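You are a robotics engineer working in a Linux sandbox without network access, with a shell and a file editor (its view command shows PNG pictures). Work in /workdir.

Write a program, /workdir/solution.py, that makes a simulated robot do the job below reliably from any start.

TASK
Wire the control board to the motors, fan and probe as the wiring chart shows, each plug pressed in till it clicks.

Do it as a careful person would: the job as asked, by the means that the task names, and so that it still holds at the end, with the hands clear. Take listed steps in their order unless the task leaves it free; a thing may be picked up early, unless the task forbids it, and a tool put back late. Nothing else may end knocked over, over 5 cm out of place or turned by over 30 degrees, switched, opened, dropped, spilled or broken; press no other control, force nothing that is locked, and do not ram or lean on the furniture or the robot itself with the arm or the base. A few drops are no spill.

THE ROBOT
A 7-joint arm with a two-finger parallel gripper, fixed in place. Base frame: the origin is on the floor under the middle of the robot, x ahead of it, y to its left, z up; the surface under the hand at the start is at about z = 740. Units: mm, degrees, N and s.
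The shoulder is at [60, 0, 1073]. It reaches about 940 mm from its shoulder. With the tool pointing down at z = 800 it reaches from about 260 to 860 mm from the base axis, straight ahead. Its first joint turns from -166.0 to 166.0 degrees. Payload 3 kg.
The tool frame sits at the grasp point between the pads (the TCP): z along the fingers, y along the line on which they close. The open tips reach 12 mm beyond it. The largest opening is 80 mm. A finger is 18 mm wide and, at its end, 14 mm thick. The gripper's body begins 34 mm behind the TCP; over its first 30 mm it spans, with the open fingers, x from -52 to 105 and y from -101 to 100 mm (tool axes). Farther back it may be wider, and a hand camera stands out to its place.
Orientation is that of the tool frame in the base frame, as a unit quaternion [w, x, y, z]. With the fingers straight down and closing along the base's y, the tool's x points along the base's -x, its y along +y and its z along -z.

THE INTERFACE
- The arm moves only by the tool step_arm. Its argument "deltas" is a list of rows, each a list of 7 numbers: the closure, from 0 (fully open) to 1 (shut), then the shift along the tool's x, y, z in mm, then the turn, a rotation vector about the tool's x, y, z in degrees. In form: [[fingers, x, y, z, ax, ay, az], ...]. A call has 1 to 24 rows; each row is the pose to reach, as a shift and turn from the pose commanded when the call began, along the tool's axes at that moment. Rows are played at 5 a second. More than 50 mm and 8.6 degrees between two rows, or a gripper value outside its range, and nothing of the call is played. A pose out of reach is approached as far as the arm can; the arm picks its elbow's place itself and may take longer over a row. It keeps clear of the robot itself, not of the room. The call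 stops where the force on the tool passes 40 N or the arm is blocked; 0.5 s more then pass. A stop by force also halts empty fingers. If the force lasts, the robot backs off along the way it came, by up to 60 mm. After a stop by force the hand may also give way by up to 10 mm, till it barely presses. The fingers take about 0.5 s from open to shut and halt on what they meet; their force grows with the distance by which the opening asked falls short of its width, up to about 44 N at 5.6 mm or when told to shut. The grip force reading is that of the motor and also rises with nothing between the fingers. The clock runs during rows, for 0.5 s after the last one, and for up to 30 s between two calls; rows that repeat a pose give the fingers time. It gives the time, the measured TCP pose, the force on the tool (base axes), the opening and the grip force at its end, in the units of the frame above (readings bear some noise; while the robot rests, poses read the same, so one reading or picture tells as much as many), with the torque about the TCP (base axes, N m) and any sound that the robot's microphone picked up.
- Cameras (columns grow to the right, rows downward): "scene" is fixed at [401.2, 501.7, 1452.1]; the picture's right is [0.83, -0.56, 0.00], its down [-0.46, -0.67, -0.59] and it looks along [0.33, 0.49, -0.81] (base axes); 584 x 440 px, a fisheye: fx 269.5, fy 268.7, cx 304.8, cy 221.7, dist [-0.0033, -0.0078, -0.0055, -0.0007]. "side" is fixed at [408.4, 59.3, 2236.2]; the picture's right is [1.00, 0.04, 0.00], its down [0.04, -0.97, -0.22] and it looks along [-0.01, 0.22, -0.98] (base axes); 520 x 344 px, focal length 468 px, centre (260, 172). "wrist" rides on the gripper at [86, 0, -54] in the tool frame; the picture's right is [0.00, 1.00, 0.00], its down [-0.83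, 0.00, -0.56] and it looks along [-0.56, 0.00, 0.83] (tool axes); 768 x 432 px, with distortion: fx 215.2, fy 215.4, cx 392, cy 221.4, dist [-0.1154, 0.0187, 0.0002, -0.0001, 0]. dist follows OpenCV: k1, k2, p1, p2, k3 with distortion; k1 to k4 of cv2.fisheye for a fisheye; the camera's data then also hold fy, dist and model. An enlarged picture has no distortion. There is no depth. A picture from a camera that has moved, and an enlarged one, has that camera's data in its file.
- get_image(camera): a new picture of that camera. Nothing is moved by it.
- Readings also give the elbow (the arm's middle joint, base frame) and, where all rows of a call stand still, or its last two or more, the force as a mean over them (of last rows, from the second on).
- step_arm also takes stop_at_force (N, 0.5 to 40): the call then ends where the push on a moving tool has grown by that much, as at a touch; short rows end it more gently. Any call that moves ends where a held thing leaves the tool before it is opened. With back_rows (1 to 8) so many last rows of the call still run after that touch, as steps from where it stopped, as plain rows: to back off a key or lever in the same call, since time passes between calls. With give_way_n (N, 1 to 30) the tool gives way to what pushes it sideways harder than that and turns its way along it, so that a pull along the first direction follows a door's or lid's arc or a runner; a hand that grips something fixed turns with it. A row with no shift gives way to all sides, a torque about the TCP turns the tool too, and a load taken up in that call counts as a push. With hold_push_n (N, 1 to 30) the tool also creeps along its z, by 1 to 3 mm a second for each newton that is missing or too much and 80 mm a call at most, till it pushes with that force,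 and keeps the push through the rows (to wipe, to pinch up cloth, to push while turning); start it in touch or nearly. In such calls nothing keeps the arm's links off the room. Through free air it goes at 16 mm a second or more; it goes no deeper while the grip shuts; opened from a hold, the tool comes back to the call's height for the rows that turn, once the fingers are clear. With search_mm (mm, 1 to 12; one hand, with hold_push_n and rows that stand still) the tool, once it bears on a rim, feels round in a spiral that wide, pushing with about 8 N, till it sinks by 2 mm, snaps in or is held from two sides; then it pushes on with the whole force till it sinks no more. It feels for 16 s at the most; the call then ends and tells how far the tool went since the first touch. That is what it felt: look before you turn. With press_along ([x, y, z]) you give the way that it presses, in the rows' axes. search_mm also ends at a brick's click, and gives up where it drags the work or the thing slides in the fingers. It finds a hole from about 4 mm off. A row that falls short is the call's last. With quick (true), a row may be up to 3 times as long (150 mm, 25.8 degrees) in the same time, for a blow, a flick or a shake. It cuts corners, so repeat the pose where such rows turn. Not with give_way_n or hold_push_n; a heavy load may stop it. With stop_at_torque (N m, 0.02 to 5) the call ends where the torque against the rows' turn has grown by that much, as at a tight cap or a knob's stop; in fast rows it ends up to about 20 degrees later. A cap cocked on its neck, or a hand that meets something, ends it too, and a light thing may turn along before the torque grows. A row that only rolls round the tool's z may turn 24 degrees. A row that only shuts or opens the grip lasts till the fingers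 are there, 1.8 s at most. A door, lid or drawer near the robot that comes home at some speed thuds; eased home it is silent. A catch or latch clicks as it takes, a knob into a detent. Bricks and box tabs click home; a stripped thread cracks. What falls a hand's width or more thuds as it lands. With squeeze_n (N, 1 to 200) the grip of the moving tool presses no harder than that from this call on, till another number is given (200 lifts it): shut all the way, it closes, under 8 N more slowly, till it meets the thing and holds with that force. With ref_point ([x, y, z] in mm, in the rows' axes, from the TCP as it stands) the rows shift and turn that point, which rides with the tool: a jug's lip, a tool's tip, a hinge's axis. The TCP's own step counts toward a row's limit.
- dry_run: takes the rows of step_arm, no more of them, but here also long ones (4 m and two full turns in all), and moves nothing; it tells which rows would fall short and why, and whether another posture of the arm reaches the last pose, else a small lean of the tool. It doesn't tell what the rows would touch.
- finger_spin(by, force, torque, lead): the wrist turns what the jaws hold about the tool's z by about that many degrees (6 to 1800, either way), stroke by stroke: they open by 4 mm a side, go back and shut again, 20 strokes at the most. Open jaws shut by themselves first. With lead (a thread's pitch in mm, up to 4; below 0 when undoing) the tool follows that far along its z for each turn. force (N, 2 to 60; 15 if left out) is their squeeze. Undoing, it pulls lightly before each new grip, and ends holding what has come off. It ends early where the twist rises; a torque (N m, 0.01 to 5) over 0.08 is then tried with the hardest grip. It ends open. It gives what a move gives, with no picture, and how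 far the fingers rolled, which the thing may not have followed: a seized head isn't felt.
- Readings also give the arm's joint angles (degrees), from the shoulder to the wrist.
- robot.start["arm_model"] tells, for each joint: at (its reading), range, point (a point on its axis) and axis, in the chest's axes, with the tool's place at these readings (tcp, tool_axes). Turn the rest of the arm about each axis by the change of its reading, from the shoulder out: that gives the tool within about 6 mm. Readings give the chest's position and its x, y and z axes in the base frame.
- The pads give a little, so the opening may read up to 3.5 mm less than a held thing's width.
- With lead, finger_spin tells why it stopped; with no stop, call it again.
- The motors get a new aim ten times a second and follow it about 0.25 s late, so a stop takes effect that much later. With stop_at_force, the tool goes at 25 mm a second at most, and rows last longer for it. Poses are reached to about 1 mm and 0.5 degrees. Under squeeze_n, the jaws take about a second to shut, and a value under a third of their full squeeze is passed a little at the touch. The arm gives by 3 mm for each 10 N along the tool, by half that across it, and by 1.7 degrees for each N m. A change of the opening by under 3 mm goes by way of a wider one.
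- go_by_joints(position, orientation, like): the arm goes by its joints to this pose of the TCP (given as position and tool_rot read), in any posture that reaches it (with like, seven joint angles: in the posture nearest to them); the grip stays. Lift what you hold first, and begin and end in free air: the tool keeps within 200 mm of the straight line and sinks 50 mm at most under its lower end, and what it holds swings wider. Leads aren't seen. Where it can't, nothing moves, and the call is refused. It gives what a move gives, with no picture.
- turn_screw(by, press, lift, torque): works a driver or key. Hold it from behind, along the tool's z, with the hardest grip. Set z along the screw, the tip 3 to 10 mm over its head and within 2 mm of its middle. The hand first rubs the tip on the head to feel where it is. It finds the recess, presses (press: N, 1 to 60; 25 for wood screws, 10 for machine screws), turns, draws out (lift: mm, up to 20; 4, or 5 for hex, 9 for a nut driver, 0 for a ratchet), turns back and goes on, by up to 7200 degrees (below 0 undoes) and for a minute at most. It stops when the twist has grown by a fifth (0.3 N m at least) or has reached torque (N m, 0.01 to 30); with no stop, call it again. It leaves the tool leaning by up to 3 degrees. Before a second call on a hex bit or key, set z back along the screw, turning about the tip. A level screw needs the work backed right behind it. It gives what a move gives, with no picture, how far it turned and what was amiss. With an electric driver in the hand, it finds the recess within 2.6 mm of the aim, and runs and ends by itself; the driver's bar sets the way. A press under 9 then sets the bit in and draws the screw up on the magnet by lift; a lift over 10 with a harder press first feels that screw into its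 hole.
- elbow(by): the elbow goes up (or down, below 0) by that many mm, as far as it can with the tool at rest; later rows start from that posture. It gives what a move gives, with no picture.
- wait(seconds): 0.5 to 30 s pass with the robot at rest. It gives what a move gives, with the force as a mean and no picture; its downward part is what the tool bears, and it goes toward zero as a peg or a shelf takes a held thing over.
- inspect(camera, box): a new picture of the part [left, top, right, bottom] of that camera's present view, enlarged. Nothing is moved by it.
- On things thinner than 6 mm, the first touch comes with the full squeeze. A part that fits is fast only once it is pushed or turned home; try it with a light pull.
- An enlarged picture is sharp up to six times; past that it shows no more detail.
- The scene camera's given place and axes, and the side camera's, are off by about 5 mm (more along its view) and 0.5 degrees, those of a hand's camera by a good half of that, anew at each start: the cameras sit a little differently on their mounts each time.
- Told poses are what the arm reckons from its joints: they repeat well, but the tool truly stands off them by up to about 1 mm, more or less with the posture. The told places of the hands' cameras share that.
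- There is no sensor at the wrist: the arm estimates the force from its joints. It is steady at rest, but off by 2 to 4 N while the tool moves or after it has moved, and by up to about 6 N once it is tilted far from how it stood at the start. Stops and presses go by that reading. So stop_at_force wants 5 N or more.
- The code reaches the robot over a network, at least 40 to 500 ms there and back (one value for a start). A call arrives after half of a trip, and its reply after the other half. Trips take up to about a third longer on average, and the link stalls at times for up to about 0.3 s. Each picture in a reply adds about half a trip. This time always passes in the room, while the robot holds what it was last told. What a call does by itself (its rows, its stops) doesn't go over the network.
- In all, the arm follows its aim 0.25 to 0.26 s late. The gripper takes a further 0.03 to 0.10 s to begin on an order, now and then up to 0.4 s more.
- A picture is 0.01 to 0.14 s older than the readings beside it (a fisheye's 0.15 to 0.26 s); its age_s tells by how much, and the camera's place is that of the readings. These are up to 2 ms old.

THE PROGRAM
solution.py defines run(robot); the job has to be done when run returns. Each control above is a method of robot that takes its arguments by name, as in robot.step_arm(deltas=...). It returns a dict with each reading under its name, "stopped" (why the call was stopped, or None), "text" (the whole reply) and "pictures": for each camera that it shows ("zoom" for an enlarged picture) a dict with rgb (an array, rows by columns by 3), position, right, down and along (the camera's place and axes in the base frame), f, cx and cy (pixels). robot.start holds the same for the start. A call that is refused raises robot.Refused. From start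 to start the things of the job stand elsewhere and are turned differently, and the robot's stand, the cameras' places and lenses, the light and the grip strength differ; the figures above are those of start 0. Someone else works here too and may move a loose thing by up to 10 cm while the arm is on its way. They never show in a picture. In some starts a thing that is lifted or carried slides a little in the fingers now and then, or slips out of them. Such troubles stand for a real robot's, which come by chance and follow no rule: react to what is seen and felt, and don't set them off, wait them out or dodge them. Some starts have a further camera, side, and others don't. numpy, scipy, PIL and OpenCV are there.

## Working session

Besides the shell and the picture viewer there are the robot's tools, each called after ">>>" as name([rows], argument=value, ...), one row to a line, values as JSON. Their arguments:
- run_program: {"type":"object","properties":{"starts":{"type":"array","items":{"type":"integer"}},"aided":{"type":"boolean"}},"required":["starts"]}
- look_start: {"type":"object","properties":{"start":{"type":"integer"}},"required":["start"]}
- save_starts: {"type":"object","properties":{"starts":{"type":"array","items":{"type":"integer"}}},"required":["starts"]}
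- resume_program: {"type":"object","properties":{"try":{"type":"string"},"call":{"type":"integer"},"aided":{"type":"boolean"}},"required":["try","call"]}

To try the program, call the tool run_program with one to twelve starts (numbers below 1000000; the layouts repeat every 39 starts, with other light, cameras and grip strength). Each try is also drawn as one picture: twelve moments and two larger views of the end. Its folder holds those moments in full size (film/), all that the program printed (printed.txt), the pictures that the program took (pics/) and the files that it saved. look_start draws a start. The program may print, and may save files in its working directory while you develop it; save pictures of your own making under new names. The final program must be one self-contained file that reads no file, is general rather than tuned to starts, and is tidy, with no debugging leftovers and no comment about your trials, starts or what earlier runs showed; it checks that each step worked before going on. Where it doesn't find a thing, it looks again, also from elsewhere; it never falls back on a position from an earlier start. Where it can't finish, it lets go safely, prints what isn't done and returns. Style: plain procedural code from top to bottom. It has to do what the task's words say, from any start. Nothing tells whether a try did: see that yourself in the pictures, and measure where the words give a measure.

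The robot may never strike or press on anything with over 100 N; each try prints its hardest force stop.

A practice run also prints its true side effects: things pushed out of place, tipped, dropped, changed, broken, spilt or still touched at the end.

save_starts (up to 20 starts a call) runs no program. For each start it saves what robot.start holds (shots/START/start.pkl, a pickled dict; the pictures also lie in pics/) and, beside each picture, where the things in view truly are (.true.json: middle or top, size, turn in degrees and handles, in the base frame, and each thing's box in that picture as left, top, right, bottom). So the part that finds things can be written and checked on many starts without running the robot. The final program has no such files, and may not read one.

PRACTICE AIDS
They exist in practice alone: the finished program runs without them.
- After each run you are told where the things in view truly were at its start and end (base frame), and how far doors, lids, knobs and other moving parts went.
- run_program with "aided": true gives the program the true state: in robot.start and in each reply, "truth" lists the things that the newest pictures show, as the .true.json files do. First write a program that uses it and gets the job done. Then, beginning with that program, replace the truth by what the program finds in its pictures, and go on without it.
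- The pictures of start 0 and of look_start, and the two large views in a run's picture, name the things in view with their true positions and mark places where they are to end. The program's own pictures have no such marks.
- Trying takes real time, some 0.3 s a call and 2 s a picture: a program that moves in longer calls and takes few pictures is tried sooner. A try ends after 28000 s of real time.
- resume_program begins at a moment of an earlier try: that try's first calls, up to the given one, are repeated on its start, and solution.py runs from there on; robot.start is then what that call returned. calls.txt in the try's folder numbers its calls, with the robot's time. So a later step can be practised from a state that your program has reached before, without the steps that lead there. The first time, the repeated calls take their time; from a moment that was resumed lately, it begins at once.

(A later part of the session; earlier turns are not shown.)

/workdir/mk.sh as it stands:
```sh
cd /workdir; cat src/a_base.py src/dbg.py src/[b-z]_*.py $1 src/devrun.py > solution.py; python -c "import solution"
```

```bash
cd /workdir && cat src/a_base.py src/d_work.py
```

```text
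"""Wire the control board to the motors, the fan and the probe as the wiring chart shows."""
import cv2
import numpy as np
from scipy import ndimage
from scipy.optimize import least_squares, linear_sum_assignment
from scipy.sparse.csgraph import dijkstra
from scipy.spatial import cKDTree
from scipy.spatial.transform import Rotation

UP = np.array([0.0, 0.0, 1.0])
TABLE_Z = 740.0

# The parts, in mm. A frame is (origin, axes); for the board and the rail, x runs to the right and y away
# from the robot, and the origin lies amid the row of socket mouths.
BOARD_MOUTH_Z, RAIL_MOUTH_Z = 28.0, 36.0
BOARD_SOCKETS = {"X": (-45, 0), "Y": (-15, 0), "Z": (15, 0), "FEED": (45, 0), "FAN": (-58, -40), "PROBE": (58, -40)}
PLUG_WIDTH = {"X": 15, "Y": 15, "Z": 15, "FEED": 15, "FAN": 11, "PROBE": 13}
NAMES = list(BOARD_SOCKETS)
ENDS = [(name, part) for name in NAMES for part in ("rail", "board")]
PLUG_THICKNESS = 10
LEAD_HUES = np.array([3, 20, 46, 134, 220, 272])
ROUNDING = 0.8
PAD_GIVE = 0.9
RAIL_SOCKETS = ((-180, 11), (-108, 15), (-36, 15), (36, 15), (108, 15), (180, 13))
LEANS = {"rail": (25, 15, 35, 45), "board": (45, 48, 51), "table": (15, 0, 30)}
HAND_BOXES = (((-20, -101, -50), (20, 101, -34)), ((-32, -103, -105), (32, 103, -45)), ((-52, -15, -90), (-20, 15, -46)),
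              ((70, -15, -85), (106, 15, -49)), ((30, -15, -105), (106, 15, -65)), ((-55, -55, -260), (55, 55, -105)))
CHART_VIEWS = ((0, 25, 420), (70, 34, 400), (-70, 34, 400), (0, 18, 470))
ATTEMPTS_PER_LEAD = 14

state = {}


class Trouble(Exception):
    """A step did not work out."""


# ---------------------------------------------------------------- geometry

def unit(v):
    v = np.asarray(v, float)
    return v / np.maximum(np.linalg.norm(v, axis=-1, keepdims=True), 1e-9)


def length(v):
    return np.linalg.norm(v, axis=-1)


def turned(rotvec):
    return Rotation.from_rotvec(rotvec, degrees=True).as_matrix()


def turn_of(axes):
    return Rotation.from_matrix(axes).as_rotvec(degrees=True)


def bearing(v):
    return float(np.degrees(np.arctan2(v[1], v[0])))


def toward(angle):
    return np.array([np.cos(np.radians(angle)), np.sin(np.radians(angle)), 0.0])


def wrapped(angle):
    return (angle + 180) % 360 - 180


def out_of(frame, points):
    return frame[0] + np.asarray(points, float) @ frame[1].T


def into(frame, points):
    return (np.asarray(points, float) - frame[0]) @ frame[1]


def chained(outer, inner):
    return out_of(outer, inner[0]), outer[1] @ inner[1]


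def inverse(frame):
    return -frame[0] @ frame[1], frame[1].T


def shifted(frame, by):
    return frame[0] + by, frame[1]


def at_level(frame, z):
    return np.r_[frame[0][:2], z], frame[1]


def between(a, b, share):
    return a[0] + (b[0] - a[0]) * share, a[1] @ turned(turn_of(a[1].T @ b[1]) * share)


def apart(a, b, shifts, turn):
    """Whether two frames differ by more than the shifts along the first one's axes, or by more than the turn."""
    return length(into(a, b[0]) / shifts) > 1 or length(turn_of(a[1].T @ b[1])) > turn


def tool_axes(heading, pitch):
    """The hand camera looks toward the heading; a positive pitch swings the fingers that way too."""
    return turned(UP * heading) @ turned([0, 180 - pitch, 0])


def grid(*ranges):
    return np.stack(np.meshgrid(*ranges, indexing="ij"), -1).astype(float)


# ---------------------------------------------------------------- cameras

def camera_of(picture, mount_error=None):
    """The camera's frame; the hand camera's is reckoned from the tool, with its calibration."""
    axes = np.array([picture["right"], picture["down"], picture["along"]]).T
    if "tool" not in picture:
        return np.array(picture["position"], float), axes
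    error = state["mount_error"] if mount_error is None else mount_error
    return chained((picture["tool"][0], axes), (state["mount"][0] @ state["mount"][1] + error[:3], turned(error[3:6])))


def project(picture, points, camera=None):
    """Pixels of points in the base frame; what lies behind the lens falls far outside the picture."""
    seen = into(camera or camera_of(picture), points)
    flat = seen[..., :2] / np.maximum(seen[..., 2:], 1e-3)
    r = length(flat)[..., None] + 1e-9
    k = picture.get("dist")
    if picture.get("model") == "fisheye":
        t = np.arctan(r)
        flat = flat * t * (1 + k[0] * t ** 2 + k[1] * t ** 4 + k[2] * t ** 6 + k[3] * t ** 8) / r
    elif k is not None:
        r = np.minimum(r, 5)
        flat = flat * (1 + k[0] * r ** 2 + k[1] * r ** 4 + k[4] * r ** 6)
    pixels = flat * [picture["f"], picture.get("fy", picture["f"])] + [picture["cx"], picture["cy"]]
    return np.where(seen[..., 2:] > 1, np.clip(pixels, -9999, 9999), -9999)


def ray_through(picture, pixel):
    """The direction in which a pixel of an enlarged picture lies."""
    return unit(camera_of(picture)[1] @ np.r_[(pixel - [picture["cx"], picture["cy"]]) / picture["f"], 1])


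def in_view(picture, pixels, rim=1):
    rows, columns = picture["rgb"].shape[:2]
    return ((pixels >= rim) & (pixels <= np.array([columns, rows]) - 1 - rim)).all(-1)


def sample(image, pixels):
    return ndimage.map_coordinates(np.asarray(image, np.float32), [pixels[..., 1], pixels[..., 0]], order=1)


def unwarp(picture, points):
    pixels = project(picture, points).astype(np.float32)
    return cv2.remap(picture["rgb"], pixels[..., 0], pixels[..., 1], cv2.INTER_LINEAR)


def blurred(image, sigma):
    return cv2.GaussianBlur(np.asarray(image, np.float32), (0, 0), sigma)


def photo(robot, points=None):
    """A picture from the hand: the whole view, or enlarged around the points."""
    if points is None:
        return dict(robot.get_image(camera="wrist")["pictures"]["wrist"], tool=tool_pose())
    lens = state["lens"]
    size = np.array(lens["rgb"].shape[1::-1])
    pixels = np.clip(project(lens, np.reshape(points, (-1, 3)), chained(tool_pose(), state["mount"])), 0, size)
    half = size / 2 * np.clip((np.ptp(pixels, axis=0) / size).max(), 1 / 6, 1)
    middle = np.clip((pixels.min(0) + pixels.max(0)) / 2, half, size - half)
    box = [int(v) for v in np.r_[middle - half, middle + half]]
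    return dict(robot.inspect(camera="wrist", box=box)["pictures"]["zoom"], tool=tool_pose())


def around(point, reach):
    return point + np.vstack([np.eye(3), -np.eye(3)]) * reach


def view_pose(target, heading, pitch, distance):
    """The tool pose that has the target well in view, beside the fingers."""
    axes = tool_axes(heading, pitch)
    return target - axes @ (state["mount"][0] + unit([-0.45, 0, 0.89]) * distance), axes


# ---------------------------------------------------------------- the arm

def arm_poses(angles):
    """For rows of joint angles: the tool's places and axes, and the joints' places and axes."""
    model = state["arm"]
    axes = np.tile(np.eye(3), (len(angles), 1, 1))
    offset = np.tile(state["chest"], (len(angles), 1))
    places, ways = [], []
    for turn, point, way in zip(np.radians(angles - model["at"]).T, np.array(model["point"]), unit(model["axis"])):
        places.append(axes @ point + offset)
        ways.append(axes @ way)
        cross, turn = np.cross(np.eye(3), way), turn[:, None, None]
        axes = axes @ (np.eye(3) + np.sin(turn) * cross + (1 - np.cos(turn)) * (cross @ cross))
        offset = places[-1] - axes @ point
    return axes @ model["tcp"] + offset, axes @ np.transpose(model["tool_axes"]), np.stack(places, 1), np.stack(ways, 1)


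def jacobians(tcp, places, ways):
    return np.concatenate([np.cross(ways, tcp[:, None] - places) / 300, ways], 2).transpose(0, 2, 1)


def locking(angles, tcp, places, ways):
    """A cost for postures that leave the tool a way in which it can hardly move; the force reading fails there."""
    jacobian = jacobians(tcp, places, ways)
    freedom = np.trace(np.linalg.inv(jacobian @ jacobian.transpose(0, 2, 1) + 1e-6 * np.eye(6)), axis1=1, axis2=2) ** -0.5
    return (0.055 / freedom) ** 2 + (angles[:, 3] > 70) * (0.11 / freedom) ** 4


def joint_room(angles):
    limits = np.array(state["arm"]["range"])
    return np.minimum(angles - limits[:, 0], limits[:, 1] - angles).min(-1)


def solve_arm(pose, angles, slack):
    """Joint angles that reach the pose, sought from each row: within the limits, the elbow up and off the mast."""
    for _ in range(20):
        tcp, axes, places, ways = arm_poses(angles)
        miss = np.c_[(pose[0] - tcp) / 300, np.radians(turn_of(pose[1] @ axes.transpose(0, 2, 1)))]
        if np.abs(miss).max() < 3e-4:
            break
        jacobian = jacobians(tcp, places, ways)
        square = jacobian @ jacobian.transpose(0, 2, 1) + 1e-3 * np.eye(6)
        step = np.degrees(jacobian.transpose(0, 2, 1) @ np.linalg.solve(square, miss[..., None]))[..., 0]
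        angles = angles + step * np.minimum(1, 25 / np.abs(step).max(1, keepdims=True).clip(1e-9))
    middle = np.mean(state["arm"]["range"], 1)
    angles = wrapped(angles - middle) + middle
    x, y, z = places[:, 3].T + 3 * slack
    upright = (z > TABLE_Z + 280) & (x > np.where(y > 0, -70, -150)) & (np.abs(angles[:, 2]) < 95 + slack)
    unfolded = (angles[:, 3] > 30) & (angles[:, 3] < 165 + slack)
    return angles[(np.abs(miss).max(1) < 2e-3) & (joint_room(angles) > 3 - slack) & upright & unfolded]


def postures(pose):
    """An even spread of the postures that reach the pose, and how awkward each is."""
    azimuth, chance = bearing(pose[0] - state["chest"]), np.random.default_rng(0)
    angles = solve_arm(pose, chance.uniform([azimuth - 90, -10, -70, 50, -160, -20, -200],
                                            [azimuth + 90, 80, 70, 150, 160, 100, 110], (100, 7)), 20)
    if len(angles):
        angles = solve_arm(pose, chance.choice(angles, 300) + chance.normal(0, 20, (300, 7)), 0)
    if not len(angles):
        return angles, np.zeros(0)
    tcp, _, places, ways = arm_poses(angles)
    behind = np.maximum(0, np.where(places[:, 3, 1] > 0, 100, 20) - places[:, 3, 0])
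    cost = (12 / joint_room(angles)) ** 2 + locking(angles, tcp, places, ways) + (angles[:, 2] / 80) ** 2 + (behind / 90) ** 2
    kept = []
    for k in np.argsort(cost):
        if length(angles[kept] - angles[k]).min(initial=99) > 13:
            kept.append(k)
    return angles[kept], cost[kept]


def strain(pose):
    """How awkward the best posture for the pose is; 99 where there is none."""
    return postures(pose)[1].min(initial=99)


def move_costs(a, b, first, second, usual):
    """For each pair of postures at two poses: a cost for the joints' travel, and for straying near the table."""
    change = second - first[:, None]
    usual += 0.15 * length(b[0] - a[0]) + 0.4 * length(turn_of(a[1].T @ b[1]))
    cost = 0.5 + (length(change) / usual) ** 2
    for share in (0.2, 0.5, 0.8):
        place, axes = between(a, b, share)
        angles = (first[:, None] + change * share).reshape(-1, 7)
        tcp, tool, places, ways = arm_poses(angles)
        cost += locking(angles, tcp, places, ways).reshape(cost.shape) / 3
        stray = length((tcp - place) * [1, 1, 2]) + 60 * length(tool[:, 2] - axes[2])
        cost += (stray.reshape(cost.shape) / (20 + 0.5 * max(0, place[2] - TABLE_Z - 80))) ** 4
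    return cost


def plan_moves(poses, later=()):
    """The smoothest run of postures from here through the poses and the later ones; clear of the table, the arm
    may change its posture on the spot. Returns the (pose, posture) steps, without the later ones."""
    stops = [tool_pose(), tool_pose(), *poses, *later]
    layers = [(joint_angles()[None], 0)] + [postures(pose) for pose in stops[1:]]
    layer_of = np.concatenate([np.full(len(layer[0]), k) for k, layer in enumerate(layers)])
    links = [(0, 2)] + [(k - 1, k) for k in range(1, len(stops))]
    links += [(k, k) for k in range(1, len(stops)) if stops[k][0][2] > TABLE_Z + 65]
    graph = np.zeros((len(layer_of), len(layer_of)))
    for a, b in links:
        costs = move_costs(stops[a], stops[b], layers[a][0], layers[b][0], 150 if a < b == 2 else 60)
        graph[np.ix_(layer_of == a, layer_of == b)] = costs + layers[b][1]
    total, previous = dijkstra(graph, indices=0, return_predecessors=True)
    total[layer_of < len(stops) - 1] = np.inf
    angles, node, steps = np.vstack([layer[0] for layer in layers]), total.argmin(), []
    while node > 0:
        if layer_of[node] < len(poses) + 2:
            steps.insert(0, (stops[layer_of[node]], angles[node]))
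        node = previous[node]
    DBG("plan", total.min(), len(poses), len(steps))
    return steps


def note(reply):
    state["reply"] = reply
    state["heard"] += str(reply.get("heard", ""))
    DBGREPLY(reply)
    if state["held"] and abs(held_width() - state["held"]["width"]) > 1.5:
        state["held"] = None
        raise Trouble("the lead slipped from the fingers")
    return reply


def tool_pose():
    reply = state["reply"]
    return np.array(reply["position"], float), Rotation.from_quat(np.roll(reply["tool_rot"], -1)).as_matrix()


def joint_angles():
    return np.array(state["reply"]["joint angles"], float)


def swing_to(robot, pose, posture, splits=3):
    """One move by the joints. Where the arm finds no way, it is made in halves, and a short one in a straight line."""
    orientation = np.roll(Rotation.from_matrix(pose[1]).as_quat(), 1)
    try:
        note(robot.go_by_joints(position=pose[0].tolist(), orientation=orientation.tolist(), like=posture.tolist()))
    except robot.Refused:
        DBG("REFUSED", np.round(posture))
        if splits and np.abs(posture - joint_angles()).max() > 35:
            halfway = (posture + joint_angles()) / 2
            tcp, axes, _, _ = arm_poses(halfway[None])
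            swing_to(robot, (tcp[0], axes[0]), halfway, splits - 1)
            swing_to(robot, pose, posture, splits - 1)
        else:
            glide(robot, [pose])
    if apart(pose, tool_pose(), 15, 15):
        raise Trouble("the arm was stopped on its way")


def follow(robot, poses, later=()):
    """Go through the poses by the joints, in postures that suit the later ones too."""
    steps = plan_moves(poses, later)
    if not steps:
        raise Trouble("a place is out of reach")
    for pose, posture in steps:
        swing_to(robot, pose, posture)


def glide(robot, poses, step=35.0, **options):
    """Move in straight lines through the poses. False where the arm was stopped on the way."""
    here, path = tool_pose(), []
    for a, b in zip([here] + poses, poses):
        count = int(max(length(b[0] - a[0]) / step, length(turn_of(a[1].T @ b[1])) / 7)) + 1
        path += [between(a, b, (k + 1) / count) for k in range(count)]
    for first in range(0, len(path), 24):
        part = path[first:first + 24]
        rows = [[state["closure"], *into(here, place).tolist(), *turn_of(here[1].T @ axes).tolist()] for place, axes in part]
        if note(robot.step_arm(deltas=rows, **options))["stopped"]:
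            return False
        here = part[-1]
    return True


def glide_freely(robot, poses, step):
    if not glide(robot, poses, step):
< truncated lines 361-708 >
...gap):
    """Grip a plug that stands in its socket, short of home by about the gap."""
    plug, width = chained(seat_of(name, part), ([-gap, 0, 0], np.eye(3))), PLUG_WIDTH[name]
    lean = min(LEANS[part], key=lambda lean: strain(chained(plug, grasp_of(lean))) + lean / 10)
    state["misses"][name].append((plug[0], lean))
    state["hold"] = inverse(grasp_of(lean))
    follow(robot, [shifted(holding(plug), UP * 80 + plug[1][:, 2] * 14)], [holding(plug)])
    if part == "rail":
        reach_down(robot, holding(plug), width + 8)
    else:
        set_fingers(robot, width + (6 if BOARD_SOCKETS[name][1] else 1.4))
        come_over_socket(robot, name)
        glide_freely(robot, [holding(plug)], 4)
    state["hold"] = inverse(grasp_of(lean))
    if not grips(robot, width):
        raise Trouble("the plug is not squarely between the fingers")
    confirm_hold(robot, name, 8)


def unplug_from_board(robot, name):
    pick_in_socket(robot, name, "board", 0)
    state["plugged"].discard((name, "board"))
    state["misses"][name], state["sideways"][name] = [], 0
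    glide(robot, [shifted(tool_pose(), UP * 15)], 3)


def press_home(robot, name, part):
    """Feel the held plug into the socket and press it in. True once it has clicked."""
    seat = seat_of(name, part)
    way = seat[1][:, 0]
    for search, push, doubt in ((4, 18, 1.0), (7, 24, 0.5)):
        seen = seen_hold(robot, name)
        if seen and apart(state["seen hold"], seen, np.array([2.5, 5, 5]) * doubt, 12 * doubt):
            state["hold"] = chained(state["hold"], chained(inverse(state["seen hold"]), seen))
            state["seen hold"] = seen
            DBG("SLID")
            if hand_room(holding(seat), fixtures()) < 1:
                return False
        before = shifted(holding(seat), -way * 10)
        glide(robot, [before], 10)
        reply = note(robot.step_arm(deltas=[[1, 0, 0, 0, 0, 0, 0]] * 6, hold_push_n=push, search_mm=search,
                                    press_along=(way @ tool_pose()[1]).tolist()))
        DBG("PRESS", name, part, (tool_pose()[0] - holding(seat)[0]) @ seat[1], state["heard"])
        if "snap" in reply.get("heard", ""):
            return True
        glide(robot, [shifted(tool_pose(), way * ((before[0] - tool_pose()[0]) @ way - 2))], 4)
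    return False


def press_flush(robot, name, part):
    """Let the latched plug straighten in a light grip, and press it once more."""
    seat = seat_of(name, part)
    set_fingers(robot, 0, 1)
    astray = (holding(seat)[0] - tool_pose()[0]) @ seat[1][:, 2]
    if abs(astray) > 2:
        glide(robot, [shifted(tool_pose(), seat[1] @ [-1, 0, astray])], 2)
    set_fingers(robot, 0)
    glide(robot, [shifted(tool_pose(), seat[1][:, 0] * 9)], 1, stop_at_force=16)
    DBG("FLUSH", name, part, (tool_pose()[0] - holding(seat)[0]) @ seat[1], state["heard"])


def let_go(robot):
    """Release what the fingers hold and raise the hand. Between plugs they have no room to open, and slide off first."""
    state["held"], opening = None, min(held_width() + 4, 80)
    if any(20 < length(seat_of(*end)[0] - tool_pose()[0]) < 40 for end in state["plugged"]):
        clear = shifted(tool_pose(), UP * (18 if front_row_taken() else 3) - toward(ahead()) * 18)
        if not glide(robot, [tool_pose()] * 5 + [clear], 2.5, squeeze_n=1):
            glide(robot, [clear], 2.5)
    set_fingers(robot, opening)
    pose = tool_pose()
    glide(robot, [shifted(pose, UP * 30 - pose[1][:, 2] * 10)], 13)
    glide(robot, [shifted(pose, UP * 60 - pose[1][:, 2] * 10)], 16)
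    upright = tool_axes(heading_of(pose), -20)
    follow(robot, [at_level((pose[0], upright), max(pose[0][2], state["table"] + 220))])
    set_fingers(robot, 80)


# ---------------------------------------------------------------- moving a lead whose plug cannot be gripped

def anchor_of(name):
    """Where the lead is plugged in, or None."""
    return next((seat_of(name, part)[0] for part in ("rail", "board") if (name, part) in state["plugged"]), None)


def cable_lengths(points, anchor):
    """How much cable there is at least between the anchor and each of the lead's points."""
    tree, straight = cKDTree(points[:, :2]), length(points - anchor)
    along = dijkstra(tree.sparse_distance_matrix(tree, 9), indices=straight.argmin()) + straight.min()
    return np.where(np.isfinite(along), np.maximum(along, straight), straight)


def cable_grasp(tables, name, anchor):
    """The best free place to pinch the cable, far from the anchor or else near an end: (pose, opening, how far).
    The tool's x points along the cable, toward that end."""
    points, thick = lead_points(tables, name)
    if len(points) < 30:
        raise Trouble("the lead is not in sight")
    far = length(points - points.mean(0)) + 150 if anchor is None else cable_lengths(points, anchor)
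    firm, loose = [fixtures()], [fixtures()]
    for other in set(NAMES) - {name}:
        spots, plugs = lead_points(tables, other)
        firm.append(spots[plugs | (anchor_of(other) is not None)][::3] + UP * 2)
        loose.append(spots[::3] + UP * 2)
    choices = []
    for k in np.unique(points[:, :2] // 9, axis=0, return_index=True)[1]:
        near = length(points - points[k]) < 14
        if near.sum() < 25 or thick[near].any() or far[k] < 110:
            continue
        middle = points[near].mean(0)
        way = np.linalg.svd(points[near] - middle)[2][0]
        way *= np.sign(way @ (far[near] @ (points[near] - middle)))
        obstacles = np.vstack([*firm, points[length(points - middle) > 30]])
        for skew, deep in grid([0, -25, 25, -45, 45], [7, 3]).reshape(-1, 2):
            pose = np.r_[middle[:2], max(middle[2] - deep, state["table"]) + 12], tool_axes(bearing(-way) + skew, 0)
            opening = 13 + 0.4 * abs(skew)
            room = min(hand_room(pose, firm[0]), finger_room(pose, obstacles, 0, opening))
            if room > 1.5 and abs(way[2]) < 0.7:
                room = min(room, finger_room(pose, np.vstack(loose), 0, opening))
                merit = far[k] / 12 + min(room, 8) + 15 * (room > 1.5) - abs(skew) / 12 + deep / 3 + 4 * np.random.rand()
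                choices.append((merit, pose, opening, far[k]))
    for _, pose, opening, reach in sorted(choices, key=lambda choice: -choice[0])[:60]:
        if strain(shifted(pose, UP * 90)) < 4 and strain(pose) < 4:
            return pose, opening, reach
    raise Trouble("the cable cannot be reached")


def free_lane(table, name, pitch):
    """Tool poses that lay a hanging lead down, outward, in the freest strip beside the board."""
    others = into(state["board"], table["points"][table["tint"] != NAMES.index(name)])

    def freedom(lane):
        return min(box_gap([((170, lane[1], -99), (470, lane[1], 99))], others * [lane[0], 1, 1]), 70) - abs(lane[1] + 20) / 8

    side, y = max(grid([-1, 1], range(-100, 61, 10)).reshape(-1, 2), key=freedom)
    course = [outstretched(out_of(state["board"], [side * x, y, high - BOARD_MOUTH_Z]), ahead() + side * 70, pitch)
              for x, high in ((200, 380), (200, 260), (260, 190), (330, 120), (370, 22))]
    return course[:-1] + [(course[-1][0], tool_axes(ahead() + side * 70, pitch))]


def lay_down(robot, table):
    """Lay the held lead out where there is room: away from its socket if one end is plugged in."""
    name, pitch = state["held"]["name"], state["held"]["pitch"]
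    anchor = anchor_of(name)
    DBG("LAYDOWN", name)
    glide(robot, [shifted(tool_pose(), UP * 50)], 15)
    if anchor is None:
        course = [hoist(400), *free_lane(table, name, pitch)]
    else:
        plug = parked(name, parking(name, table)[1])
        place = anchor + unit(plug[0] - anchor) * min(state["held"]["reach"], 257 if (name, "rail") in state["plugged"] else 215)
        end = np.r_[place[:2], state["table"] + 22], tool_axes(bearing(-plug[1][:, 0]), pitch)
        raised = shifted(end, UP * 70 + (anchor - place) * 0.12)
        course = [shifted(between(tool_pose(), raised, 0.5), UP * 25), raised, end]
    follow(robot, course[:-1], course[-1:])
    glide(robot, course[-1:], 10, stop_at_force=9)
    state["misses"][name] = []


def take_cable(robot, name):
    """Pinch the lead by its cable."""
    tables = [overview(robot, variant) for variant in (1, 2, 0)][::-1]
    pose, opening, reach = cable_grasp(tables, name, anchor_of(name))
    DBG("SHIFT", name, into(state["board"], pose[0]) + [0, 0, 28], wrapped(bearing(pose[1][:, 0]) - ahead()), opening)
    follow(robot, [shifted(pose, UP * 90)], [pose])
    set_fingers(robot, opening)
    reach_down(robot, pose, opening)
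    set_fingers(robot, 0)
    if not 2 < held_width() < 9:
        raise Trouble("the cable was missed")
    take_hold(name, min(reach - 8, 215))


def lead_in_way(name, part, table):
    """The loose lead that keeps the fingers from the plug, or else the plug's own lead."""
    for other in NAMES:
        if other != name and not {(other, "rail"), (other, "board")} <= state["plugged"]:
            without = {key: table[key][table["tint"] != NAMES.index(other)] for key in ("points", "tops", "tint", "depth")}
            if grasp_options(name, part, without):
                return other
    return name


def take_up(robot, name, table):
    """Grip a lead to lay it elsewhere: by a plug where one is free, else by the cable."""
    options = grasp_options(name, "table", table)
    if options:
        pick(robot, name, "table", options)
    else:
        take_cable(robot, name)


# ---------------------------------------------------------------- the job

def check_sockets(robot):
    """Look at all sockets, and forget the plugs that have come out. Returns the ends that stand in theirs unlatched."""
    home, present, standing = set(), set(), set(ENDS)
    for part, x, swivel, pitch, distance in (("board", 0, 25, 15, 205), ("board", 0, -25, 15, 205),
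                                             ("rail", -100, 0, -8, 250), ("rail", 100, 0, -8, 250)):
        go_look(robot, out_of(state[part], [x, -15, 0]), ahead() + swivel, pitch, distance)
        picture = photo(robot, [around(seat_of(name, part)[0], 25) for name in NAMES])
        DBGKEEP("check", picture, part)
        tint = tints(picture["rgb"])
        for name in NAMES:
            seat = seat_of(name, part)
            face = 5 * np.sign(into(seat, camera_of(picture)[0])[2])
            strips = [project(picture, out_of(seat, grid(along, range(-4, 5), [face]))) for along in ((7.4, 8, 8.6), range(-9, 2))]
            front, rear = (sample(tint == NAMES.index(name), strip).mean() for strip in strips)
            glare = sample((tint < 0) & (picture["rgb"].max(2) > 245), strips[1]).mean() > 0.6
            DBG("check", name, part, front, rear, glare)
            if front > 0.3 or glare:
                home.add((name, part))
            if max(front, rear) > 0.25 or glare:
                present.add((name, part))
            if rear < 0.45:
                standing.discard((name, part))
    DBG("CHECK loose", state["plugged"] - home, "standing", standing - (state["plugged"] & home))
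    state["plugged"] &= home if "pop" in state["heard"] else present
    return standing - state["plugged"]


def next_end(table, ends):
    """Which open end comes next: a begun lead first, inner leads before outer ones, the board's front row last."""
    names = [name for name in NAMES if (name, "rail") in ends or (name, "board") in ends]
    names = [name for name in names if any(end[0] == name for end in state["plugged"])] or names
    names = [name for name in names if not BOARD_SOCKETS[name][1]] or names
    names.sort(key=lambda name: -abs(state["rail places"][name]))
    choices = [(name, "rail" if (name, "rail") in ends else "board") for name in {side_of(n): n for n in names}.values()]
    return max(choices, key=lambda end: (bool(grasp_options(*end, table)), parking(end[0], table)[0]))


def connect(robot, name, part, table, standing):
    """One attempt at an end of a lead. Where its plug cannot be gripped for that, a lead is taken up to make room.
    Only the board takes a plug edgewise, so a lead that lies on its side reaches the rail by way of the board."""
    if state["sideways"][name] > 1 and (name, "board") not in state["plugged"]:
        part = "board"
    options = grasp_options(name, part, table)
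    DBG("PICK", name, part, [(into(state["board"], p[0])[:2], round(wrapped(bearing(p[1][:, 0]) - ahead()))) for p in rough_plugs(table, name)], len(options))
    if (name, part) in standing and not misses_at(name, seat_of(name, part)[0]):
        pick_in_socket(robot, name, part, 4)
    elif (name, "board") in state["plugged"] and len(misses_at(name, seat_of(name, "board")[0])) < 2:
        unplug_from_board(robot, name)
        carry_to_rail(robot, name, table)
    elif not options:
        return take_up(robot, lead_in_way(name, part, table), table)
    elif part == "board":
        pick(robot, name, part, options)
        carry_to_board(robot, name)
    else:
        pick(robot, name, part, options)
        carry_to_rail(robot, name, table)
    if not press_home(robot, name, part):
        raise Trouble("the plug did not click")
    state["plugged"].add((name, part))
    press_flush(robot, name, part)
    let_go(robot)


def attempt(step, robot, *details):
    """Run a step. False where it did not work out."""
    try:
        step(robot, *details)
    except (Trouble, robot.Refused, np.linalg.LinAlgError) as trouble:
        print(f"Setback: {trouble}")
        DBG("TROUBLE", trouble)
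        DBGPIC(robot, "trouble")
        return False
    return True


def open_ends():
    return [end for end in ENDS if end not in state["plugged"] and state["attempts"][end[0]] < ATTEMPTS_PER_LEAD]


def take_turn(robot):
    """Empty the hand, check the sockets where there is doubt, and make one attempt at the next open end."""
    doubt = state["closure"] > 0 or "pop" in state["heard"] or not open_ends()
    if state["closure"]:
        let_go(robot)
    DBGSTATE()
    standing = check_sockets(robot) if doubt else set()
    state.update(heard="", finished=not open_ends())
    if open_ends():
        table = overview(robot, 0)
        name, part = next_end(table, open_ends())
        state["attempts"][name] += 1
        attempt(connect, robot, name, part, table, standing)
        if state["held"]:
            lay_down(robot, table)


def run(robot):
    robot = DBGRobot(robot)
    begin(robot)
    surveyed = attempt(survey, robot) or attempt(survey, robot)
    if surveyed and any(attempt(read_wiring, robot, *view) for view in CHART_VIEWS):
        for _ in range(ATTEMPTS_PER_LEAD * len(NAMES)):
            attempt(take_turn, robot)
            if state["finished"]:
                break
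    if state["closure"]:
        attempt(let_go, robot)
    undone = [f"the {name} lead at the {part}" for name, part in ENDS if (name, part) not in state["plugged"]]
    print("Not plugged in: " + ", ".join(undone) if undone else "All twelve plugs clicked home.")
```

```bash
cd /workdir && sed -n 358,382p src/a_base.py; sed -n 1,330p src/d_work.py
```

```text
def glide_freely(robot, poses, step):
    if not glide(robot, poses, step):
        raise Trouble("the hand was stopped on its way")


def set_fingers(robot, opening, squeeze=200):
    state["closure"] = 1 - opening / 80
    note(robot.step_arm(deltas=[[state["closure"], 0, 0, 0, 0, 0, 0]] * 2, squeeze_n=squeeze))


def held_width():
    return state["reply"]["gripper_width"] + PAD_GIVE


def go_look(robot, target, heading, pitch, distance):
    """Bring the camera to bear on the target, from a flatter angle where the arm is too short."""
    outward = bearing(target - state["chest"])
    for way, lean in ((heading, 0), (heading, 12), (outward, 12), (outward, 25), (outward, 40)):
        pose = view_pose(target, way, pitch + lean, distance)
        if strain(pose) < 10:
            return follow(robot, [pose])
    raise Trouble("no view of the place")


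# ---------------------------------------------------------------- planning a grasp

def fixtures():
    """Points on the board with its plugs, on the rail with its devices, and on the chart."""
    board = [grid(np.linspace(-83, 83, 25), np.linspace(-85, 27, 17), [-9]), grid(np.linspace(-68, 68, 18), np.linspace(-68, 8, 10), [2])]
    board += [grid([-7, 0, 7], [-5, 5], [12, 22]) + [*BOARD_SOCKETS[name], 0] for name, part in state["plugged"] if part == "board"]
    rail = [grid(np.linspace(-215, 215, 70), [8, 20, 35, 50, 60], [-16, 4, 24]), grid(np.linspace(-190, 190, 62), [0], [-6, 7]),
            grid(np.linspace(-190, 190, 62), [24, 34, 44], [37, 50])]
    chart = [grid(np.linspace(-222, 222, 38), np.arange(0, 320, 12), [10])]
    return np.vstack([out_of(state[part], points.reshape(-1, 3))
                      for part, grids in (("board", board), ("rail", rail), ("chart", chart)) for points in grids])


def box_gap(boxes, points):
    """The least distance from the points to boxes given as (low corner, high corner)."""
    boxes = np.array(boxes, float)[:, :, None]
    return length(np.maximum(boxes[:, 0] - points, points - boxes[:, 1]).clip(0)).min(initial=99)


def hand_room(pose, obstacles):
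    """How far the hand, fingers aside, keeps from the table and the obstacles."""
    corners = np.array([grid(*np.transpose(box)) for box in HAND_BOXES])
    return min(box_gap(HAND_BOXES, into(pose, obstacles)), out_of(pose, corners)[..., 2].min() - state["table"])


def finger_room(pose, obstacles, width, opening):
    """How far the fingers keep from the obstacles while they close from the opening on a thing of that width."""
    points = into(pose, obstacles)
    points[:, 1] = np.abs(points[:, 1])
    return box_gap([((-9, width / 2, -8), (9, opening / 2 + 14, 12)),
                    ((-11, width / 2, -34), (11, opening / 2 + 26, -8))], points)


def grasp_of(lean):
    """The tool in the plug's frame: leaning back over the cable, with the camera on the nose's side."""
    axes = tool_axes(180, -lean)
    return np.array([8.3 - (axes @ [9, 0, 12])[0], 0, -4.0 - (axes @ [-9, 0, 12])[2]]), axes


def lying(plug):
    """The plug's frame once it lies flat on the table."""
    return np.r_[plug[0][:2], state["table"] + 5], turned(UP * bearing(plug[1][:, 0]))


def grasp_pose(plug, lean):
    return chained(lying(plug), grasp_of(lean))


def seat_of(name, part):
    """The frame of a plug that sits in the socket."""
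    if part == "board":
        return chained(state["board"], (np.array([*BOARD_SOCKETS[name], 10.0]), np.array([[0, 1, 0], [0, 0, -1], [-1, 0, 0]])))
    return chained(state["rail"], (np.array([state["rail places"][name], -10.0, 0]), turned(UP * 90)))


def clutter_around(plug, name, table):
    """The map's points without the plug itself and the start of its cable."""
    x, y, _ = np.abs(into(plug, table["points"]) + [9, 0, 0]).T
    return table["tops"][(x > 31) | (y > PLUG_WIDTH[name] / 2 + 5) | (table["tint"] != NAMES.index(name))]


def misses_at(name, place):
    """The leans of the hand with which a plug of the lead was missed at this place."""
    return [lean for missed, lean in state["misses"][name] if length(missed - place) < 15]


def grasp_options(name, part, table):
    """The ways to grip a plug of the lead for that part (or for the table), as (cost, lean, opening, plug)."""
    width, options = PLUG_WIDTH[name], []
    for plug in rough_plugs(table, name):
        clutter, misses = clutter_around(plug, name, table), misses_at(name, plug[0])
        obstacles = np.vstack([fixtures(), clutter])
        for rank, lean in enumerate(LEANS[part]):
            pose = grasp_pose(plug, lean)
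            goal = pose if part == "table" else chained(seat_of(name, part), grasp_of(lean))
            room = hand_room(pose, obstacles)
            plays = [play for play in (10, 7, 4, 0) if finger_room(pose, obstacles, width, width + play) > 0.5]
            if room > 1 and plays and len(misses) < 2:
                awkward = max(strain(pose), strain(shifted(pose, UP * 70))) + strain(goal)
                cramped = 10 / room + 10 / (hand_room(goal, clutter) + 1) + (10 - plays[0]) ** 2 / 8
                if awkward < 25:
                    cost = rank + 2 * awkward + cramped + 20 * len(misses) + 5 * (lean in misses)
                    options.append((cost, lean, width + max(plays[0], 3), plug))
    return options


def side_of(name):
    return np.sign(state["rail places"][name])


def parked(name, angle):
    """Where the free plug comes to rest when its lead is laid out from the rail at this angle."""
    place = seat_of(name, "rail")[0] + toward(ahead() + 180 + side_of(name) * 0.88 * angle) * min(258, 298 - 1.1 * angle)
    return lying((place, turned(UP * (ahead() + 180 + side_of(name) * 1.35 * angle))))


def parking(name, table):
    """The angle at which to lay the lead out from the rail so that its free plug can be gripped: (score, angle)."""
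    others = table["points"][table["tint"] != NAMES.index(name)]
    angles, scores = np.arange(10, 80, 3), []
    for angle in angles:
        plug = parked(name, angle)
        free = box_gap([((-25, 0, -20), (15, 0, 20))], into(plug, others)) - 24
        strays = [chained(plug, ([0, aside, 0], turned(UP * turn))) for aside, turn in ((-22, 0), (22, 0), (0, -15), (0, 15))]
        blocked = sum(hand_room(grasp_pose(stray, LEANS["board"][1]), fixtures()) < 2 for stray in strays)
        scores.append(min(free, 30, into(state["board"], plug[0])[1] + 130) - 10 * blocked - abs(angle - 45) / 10)
    scores = ndimage.uniform_filter1d(scores, 3)
    return scores.max(), angles[scores.argmax()]


# ---------------------------------------------------------------- handling a plug

def holding(plug):
    """The tool pose that puts the held plug at this frame."""
    return chained(plug, inverse(state["hold"]))


def edgewise():
    """Whether the plug is held by its broad faces."""
    return abs(state["hold"][1][1, 1]) < 0.5


def heading_of(pose):
    return bearing(pose[1][:, 1]) - 90


def front_row_taken():
    return any(part == "board" and BOARD_SOCKETS[name][1] for name, part in state["plugged"])


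def board_route(name, start):
    """Tool poses from the grip to just before the board's socket. They keep the cable slack, and come in low
    from the robot's side so that the fingers push other cables away from the mouth."""
    seated = holding(seat_of(name, "board"))
    offset = [side_of(name) * 25, -15, 32] if BOARD_SOCKETS[name][1] else [0, -14, 75] if front_row_taken() else [0, -42, 32]
    entry = shifted(seated, state["board"][1] @ offset)
    raised = shifted(start, UP * 60 + unit((seat_of(name, "rail")[0] - start[0]) * [1, 1, 0]) * 35)
    squared = between(raised, entry, 0.4)[0] + UP * 18, tool_axes(heading_of(seated), -30)
    return [raised, between(raised, squared, 0.5)] + [between(squared, entry, share) for share in np.linspace(0, 1, 4)]


def seen_near(picture, name, expected, stiffness, tolerance):
    """The frame of a plug that should lie about as expected; None where it is not seen clearly."""
    try:
        misfit, plug = fit_plug([plug_sight(picture, name, expected[0])], PLUG_WIDTH[name], [expected], np.array(stiffness))
    except Trouble:
        return None
    DBG("near", name, misfit, into(expected, plug[0]), turn_of(expected[1].T @ plug[1]))
    return None if misfit > tolerance or apart(expected, plug, 12, 40) else plug


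def seen_hold(robot, name):
    """The held plug's frame in the tool's, as the camera sees it, or None."""
    if edgewise():
        return None
    expected = chained(tool_pose(), state["hold"])
    picture = photo(robot, around(out_of(expected, [2, 0, 0]), 19))
    DBGKEEP("hold", picture, name, expected)
    plug = seen_near(picture, name, expected, [1e-4, 1e-2, 1e-4, 1e3, 1e-3, 0.1], 0.35)
    if plug:
        state["midline"] = into(tool_pose(), plug[0])[1]
    return plug and chained(inverse(tool_pose()), plug)


def reach_down(robot, pose, opening):
    """Bring the open fingers down to the pose, gently at the end."""
    state["closure"] = 1 - opening / 80
    if glide(robot, [shifted(pose, UP * 16)], 20):
        glide(robot, [pose], 4, stop_at_force=9)
    if apart(pose, tool_pose(), 3, 3):
        raise Trouble("something is in the fingers' way")


def grips(robot, width):
    """Shut the fingers. True where they hold something of that width."""
    set_fingers(robot, 0)
    return abs(held_width() - width) < 0.55


def flatten(robot, plug, pose, opening):
    """Pinch the upper part of a tilted plug lightly, and press it flat on the table."""
    set_fingers(robot, opening)
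    reach_down(robot, shifted(pose, UP * max(plug[0][2] - state["table"] - 2, 4)), opening)
    set_fingers(robot, 0, 5)
    if held_width() < 5:
        set_fingers(robot, opening)
    glide(robot, [pose], 1)


def take_hold(name, reach):
    """From now on the grip is watched. The reach is the length of lead between the fingers and its far end."""
    pitch = -min(np.degrees(np.arcsin(tool_pose()[1][2, 0])), 40)
    state["held"] = {"name": name, "width": held_width(), "reach": reach, "pitch": pitch}


def confirm_hold(robot, name, tolerance):
    """Check by sight how the gripped plug sits between the fingers."""
    state["seen hold"] = seen_hold(robot, name) or state["hold"]
    slid = into(state["hold"], state["seen hold"][0])[0]
    if apart(state["hold"], state["seen hold"], [tolerance, 5, 7], 15):
        raise Trouble("the plug sits badly between the fingers")
    if abs(slid) > 2:
        state["hold"] = chained(state["hold"], ([slid, 0, 0], np.eye(3)))
    take_hold(name, 255)


def look_at_plug(robot, name, part, lean, rough):
    """The plug's frame, from two close views."""
    plug, sights = rough, []
    for height, aside, back in ((110, 85, lean - 15), (55, 0, 0)):
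        pose = grasp_pose(plug, lean)
        later = [pose] + (board_route(name, pose) + [holding(seat_of(name, part))] if part == "board" else [])
        above = shifted(pose, UP * (height + max(plug[0][2] - rough[0][2], 0)) - rough[1][:, 0] * back)
        inward = pose[1][:, 1] * aside * np.sign(pose[1][:, 1] @ (state["board"][0] * 0.8 - pose[0]))
        follow(robot, [shifted(above, inward if strain(shifted(above, inward)) < 10 else -inward)], later)
        sights.append(plug_sight(photo(robot, around(plug[0], 42)), name, plug[0]))
        DBGKEEP("look", sights[-1]["picture"], name, plug)
        misfit, plug = plug_pose(sights, PLUG_WIDTH[name])
        DBG("plug", misfit, into(state["board"], plug[0]), wrapped(bearing(plug[1][:, 0]) - ahead()))
        if len(sights) == 1 and misfit > 0.25:
            plug = between(plug, rough, 0.5)[0], rough[1]
        if length((plug[0] - rough[0])[:2]) > 20 or plug[1][:, 0] @ rough[1][:, 0] < 0.5:
            raise Trouble("the plug does not lie as the map showed")
    if misfit > 0.5:
        raise Trouble("the plug was not made out")
    return plug


def pick(robot, name, part, options):
    """Grip a plug in the best of the ways: across its width, or edgewise if it lies on its side."""
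    _, lean, opening, rough = min(options, key=lambda option: option[0])
    state["misses"][name].append((rough[0], lean))
    state["hold"], width = inverse(grasp_of(lean)), PLUG_WIDTH[name]
    plug = look_at_plug(robot, name, part, lean, rough)
    middle, axes = lying(plug)
    pose = shifted(grasp_pose(plug, lean), axes[:, 0] * (-5 if abs(plug[1][2, 1]) > 0.6 else 0))
    tilted, roll = apart(lying(plug), plug, 3.5, 8), 0
    if not tilted:
        reach_down(robot, pose, opening)
    if tilted or not grips(robot, width):
        flatten(robot, plug, pose, opening)
        DBG("FLATTEN", name, plug[0][2] - state["table"], np.degrees([np.arcsin(plug[1][2, 0]), np.arctan2(plug[1][2, 1], plug[1][2, 2])]), held_width())
        if grips(robot, PLUG_THICKNESS - 0.3):
            middle[2], roll = state["table"] + width / 2, 90 * np.sign(BOARD_SOCKETS[name][0])
        elif not grips(robot, width):
            raise Trouble("the plug is not squarely between the fingers")
    if roll and part == "rail":
        state["sideways"][name] += 1
        raise Trouble("the plug lies on its side")
    state["hold"] = into(tool_pose(), middle) * [1, 0, 1], state["hold"][1] @ turned([roll, 0, 0])
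    confirm_hold(robot, name, 5)
    state["misses"][name] = []


def outstretched(place, heading, pitch):
    """A tool pose with the fingers swung away from the robot where that helps it reach: far out and high up."""
    swing = np.clip((length(place[:2]) + place[2] - TABLE_Z - 750) / 8, 0, 20)
    return place, turned(toward(bearing(place) - 90) * swing) @ tool_axes(heading, pitch)


def hoist(height):
    """The tool pose, above the table's middle, that lets the held lead hang free."""
    x, y, _ = into(state["board"], tool_pose()[0])
    place = out_of(state["board"], [np.clip(x, -270, 270), np.clip(y, -30, 20), height - BOARD_MOUTH_Z])
    return outstretched(place, heading_of(tool_pose()), -10)


def laying_course(name, angle, height):
    """Tool poses that set the hanging end of the lead down and lay the cable from there to above the rail's socket."""
    seat = seat_of(name, "rail")
    landing = seat[0] - toward(ahead() + side_of(name) * angle) * 245
    swivel = min(side_of(name) * angle, wrapped(bearing(landing - state["chest"]) - ahead()))
    first, last = landing + toward(ahead() + swivel) * 45, out_of(seat, [-14, 0, 0])
    course = [holding((np.r_[(first + (last - first) * share)[:2], state["table"] + high],
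                       turned(UP * (ahead() + swivel * (1 - share)))))
              for share, high in ((0, height), (0, 272), (0.24, 240), (0.56, 195), (1, 106))]
    return [(pose[0], tool_axes(heading_of(pose), -20)) for pose in course[:-1]] + course[-1:]


def carry_to_rail(robot, name, table):
    """Lift the whole lead, lay it out toward a free place, and bring the held plug before its socket."""
    seat, angle = seat_of(name, "rail"), parking(name, table)[1]
    glide_freely(robot, [shifted(tool_pose(), UP * 70)], 20)
    height = 400 if into(state["board"], tool_pose()[0])[0] * side_of(name) < 100 else 320
    before = holding(shifted(seat, -seat[1][:, 0] * 12))
    DBG("LAY", angle, into(state["board"], parked(name, angle)[0]))
    course = [hoist(height), *laying_course(name, angle, height)]
    if (name, "board") in state["plugged"]:
        course = [(seat_of(name, "board")[0] + UP * 140, course[-1][1]), course[-1]]
    follow(robot, course, [before])
    glide_freely(robot, [before], 15)


def line_up(robot, name):
    """Allow in the hold for how far the plugs beside the socket are seen to stand aside."""
    seats = {other: seat_of(other, part) for other, part in state["plugged"]
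             if length(seat_of(other, part)[0] - seat_of(name, "board")[0]) < 35}
    if seats and not edgewise():
        picture = photo(robot, [around(seat[0], 22) for seat in seats.values()])
        DBGKEEP("line", picture, *list(seats.items())[0])
        seen = {other: seen_near(picture, other, seat, [1e-4, 1e-4, 1, 1e3, 1e3, 1], 0.6) for other, seat in seats.items()}
        asides = [into(seats[other], plug[0])[1] for other, plug in seen.items() if plug]
        if asides:
            aside = np.mean(asides) + state["midline"]
            DBG("LINE", aside)
            state["hold"] = chained(state["hold"], ([0, np.clip(aside, -0.4, 0.4) - aside, 0], np.eye(3)))


def come_over_socket(robot, name):
    """Slide the fingers in from the robot's side, between the plugs on the board, to just above the socket."""
    glide_freely(robot, [shifted(holding(seat_of(name, "board")), UP * 13 - toward(ahead()) * 14)], 10)
    line_up(robot, name)
    above = shifted(holding(seat_of(name, "board")), UP * 12)
    glide_freely(robot, [shifted(above, -toward(ahead()) * 13), above], 7)


def carry_to_board(robot, name):
    """Bring the held plug above its socket on the board."""
    route, seated = board_route(name, tool_pose()), holding(seat_of(name, "board"))
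    glide_freely(robot, [shifted(tool_pose(), UP * 25), route[0]], 20)
    follow(robot, route[1:], [seated])
    glide_freely(robot, [at_level(route[-1], seated[0][2] + 13)], 10)
    come_over_socket(robot, name)


def pick_in_socket(robot, name, part, gap):
    """Grip a plug that stands in its socket, short of home by about the gap."""
    plug, width = chained(seat_of(name, part), ([-gap, 0, 0], np.eye(3))), PLUG_WIDTH[name]
    lean = min(LEANS[part], key=lambda lean: strain(chained(plug, grasp_of(lean))) + lean / 10)
    state["misses"][name].append((plug[0], lean))
```

```bash
cd /workdir && sh mk.sh && cat src/dbg.py src/devrun.py
```

```text
import pickle
CALLS=[0]; LIMIT=[800]; PICS=[]
def DBG(*a):
    with np.printoptions(precision=1,suppress=True,linewidth=200), open('dbg.txt','a') as f:
        print(f"[{CALLS[0]} {state['reply'].get('clock')}]",*[round(float(x),2) if isinstance(x,(float,np.floating)) else x for x in a],file=f)
def DBGREPLY(r):
    x={k:v for k,v in r.items() if k not in ('stopped','text','clock','position','tool_rot','wrist_force','mean force','moment','gripper_width','gripper_force','joint angles','elbow',"joints allow a turn about the tool's z of",'chest position','chest axes','pictures','truth')}
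    DBG('   .',into(state['board'],r['position'])+[0,0,28] if 'board' in state else '','F',np.array(r['wrist_force']),'w',r['gripper_width'],np.round(r['joint angles']).astype(int),*(['STOP',r['stopped']] if r['stopped'] else []),*(['EXTRA',x] if x else []))
def DBGPIC(robot,tag):
    for cam in ('scene','wrist'):
        cv2.imwrite(f's{CALLS[0]:03d}_{tag}.jpg',robot.get_image(camera=cam)['pictures'][cam]['rgb'][...,::-1])
def DBGMAP(im,pictures):
    cv2.imwrite(f'm{CALLS[0]:03d}.jpg',np.ascontiguousarray(im.swapaxes(0,1)[::-1,:,::-1]))
    pickle.dump([dict(p,rgb=cv2.imencode('.png',p['rgb'])[1]) for p in pictures],open(f'o{CALLS[0]:03d}.pkl','wb'))
def DBGKEEP(tag,p,*more):
    pickle.dump((tag,dict(p,rgb=cv2.imencode('.png',p['rgb'])[1]),more),open(f'k{CALLS[0]:03d}_{tag}.pkl','wb'))
def DBGSTATE():
    DBG('STATE'); pickle.dump({k:v for k,v in state.items()},open(f'state{CALLS[0]:03d}.pkl','wb'))
class Limit(BaseException): pass
class DBGRobot:
    def __init__(s,r): s.r=r; s.start=r.start; s.Refused=r.Refused
    def __getattr__(s,n):
        def f(**k):
            CALLS[0]+=1; s.n=s.__dict__.get('n',0)+1
            if s.n>LIMIT[0]: raise Limit
            return getattr(s.r,n)(**k)
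        return f



_run=run
def run(robot):
    try: _run(robot)
    except Limit: print('call limit',len(state['plugged']))
```

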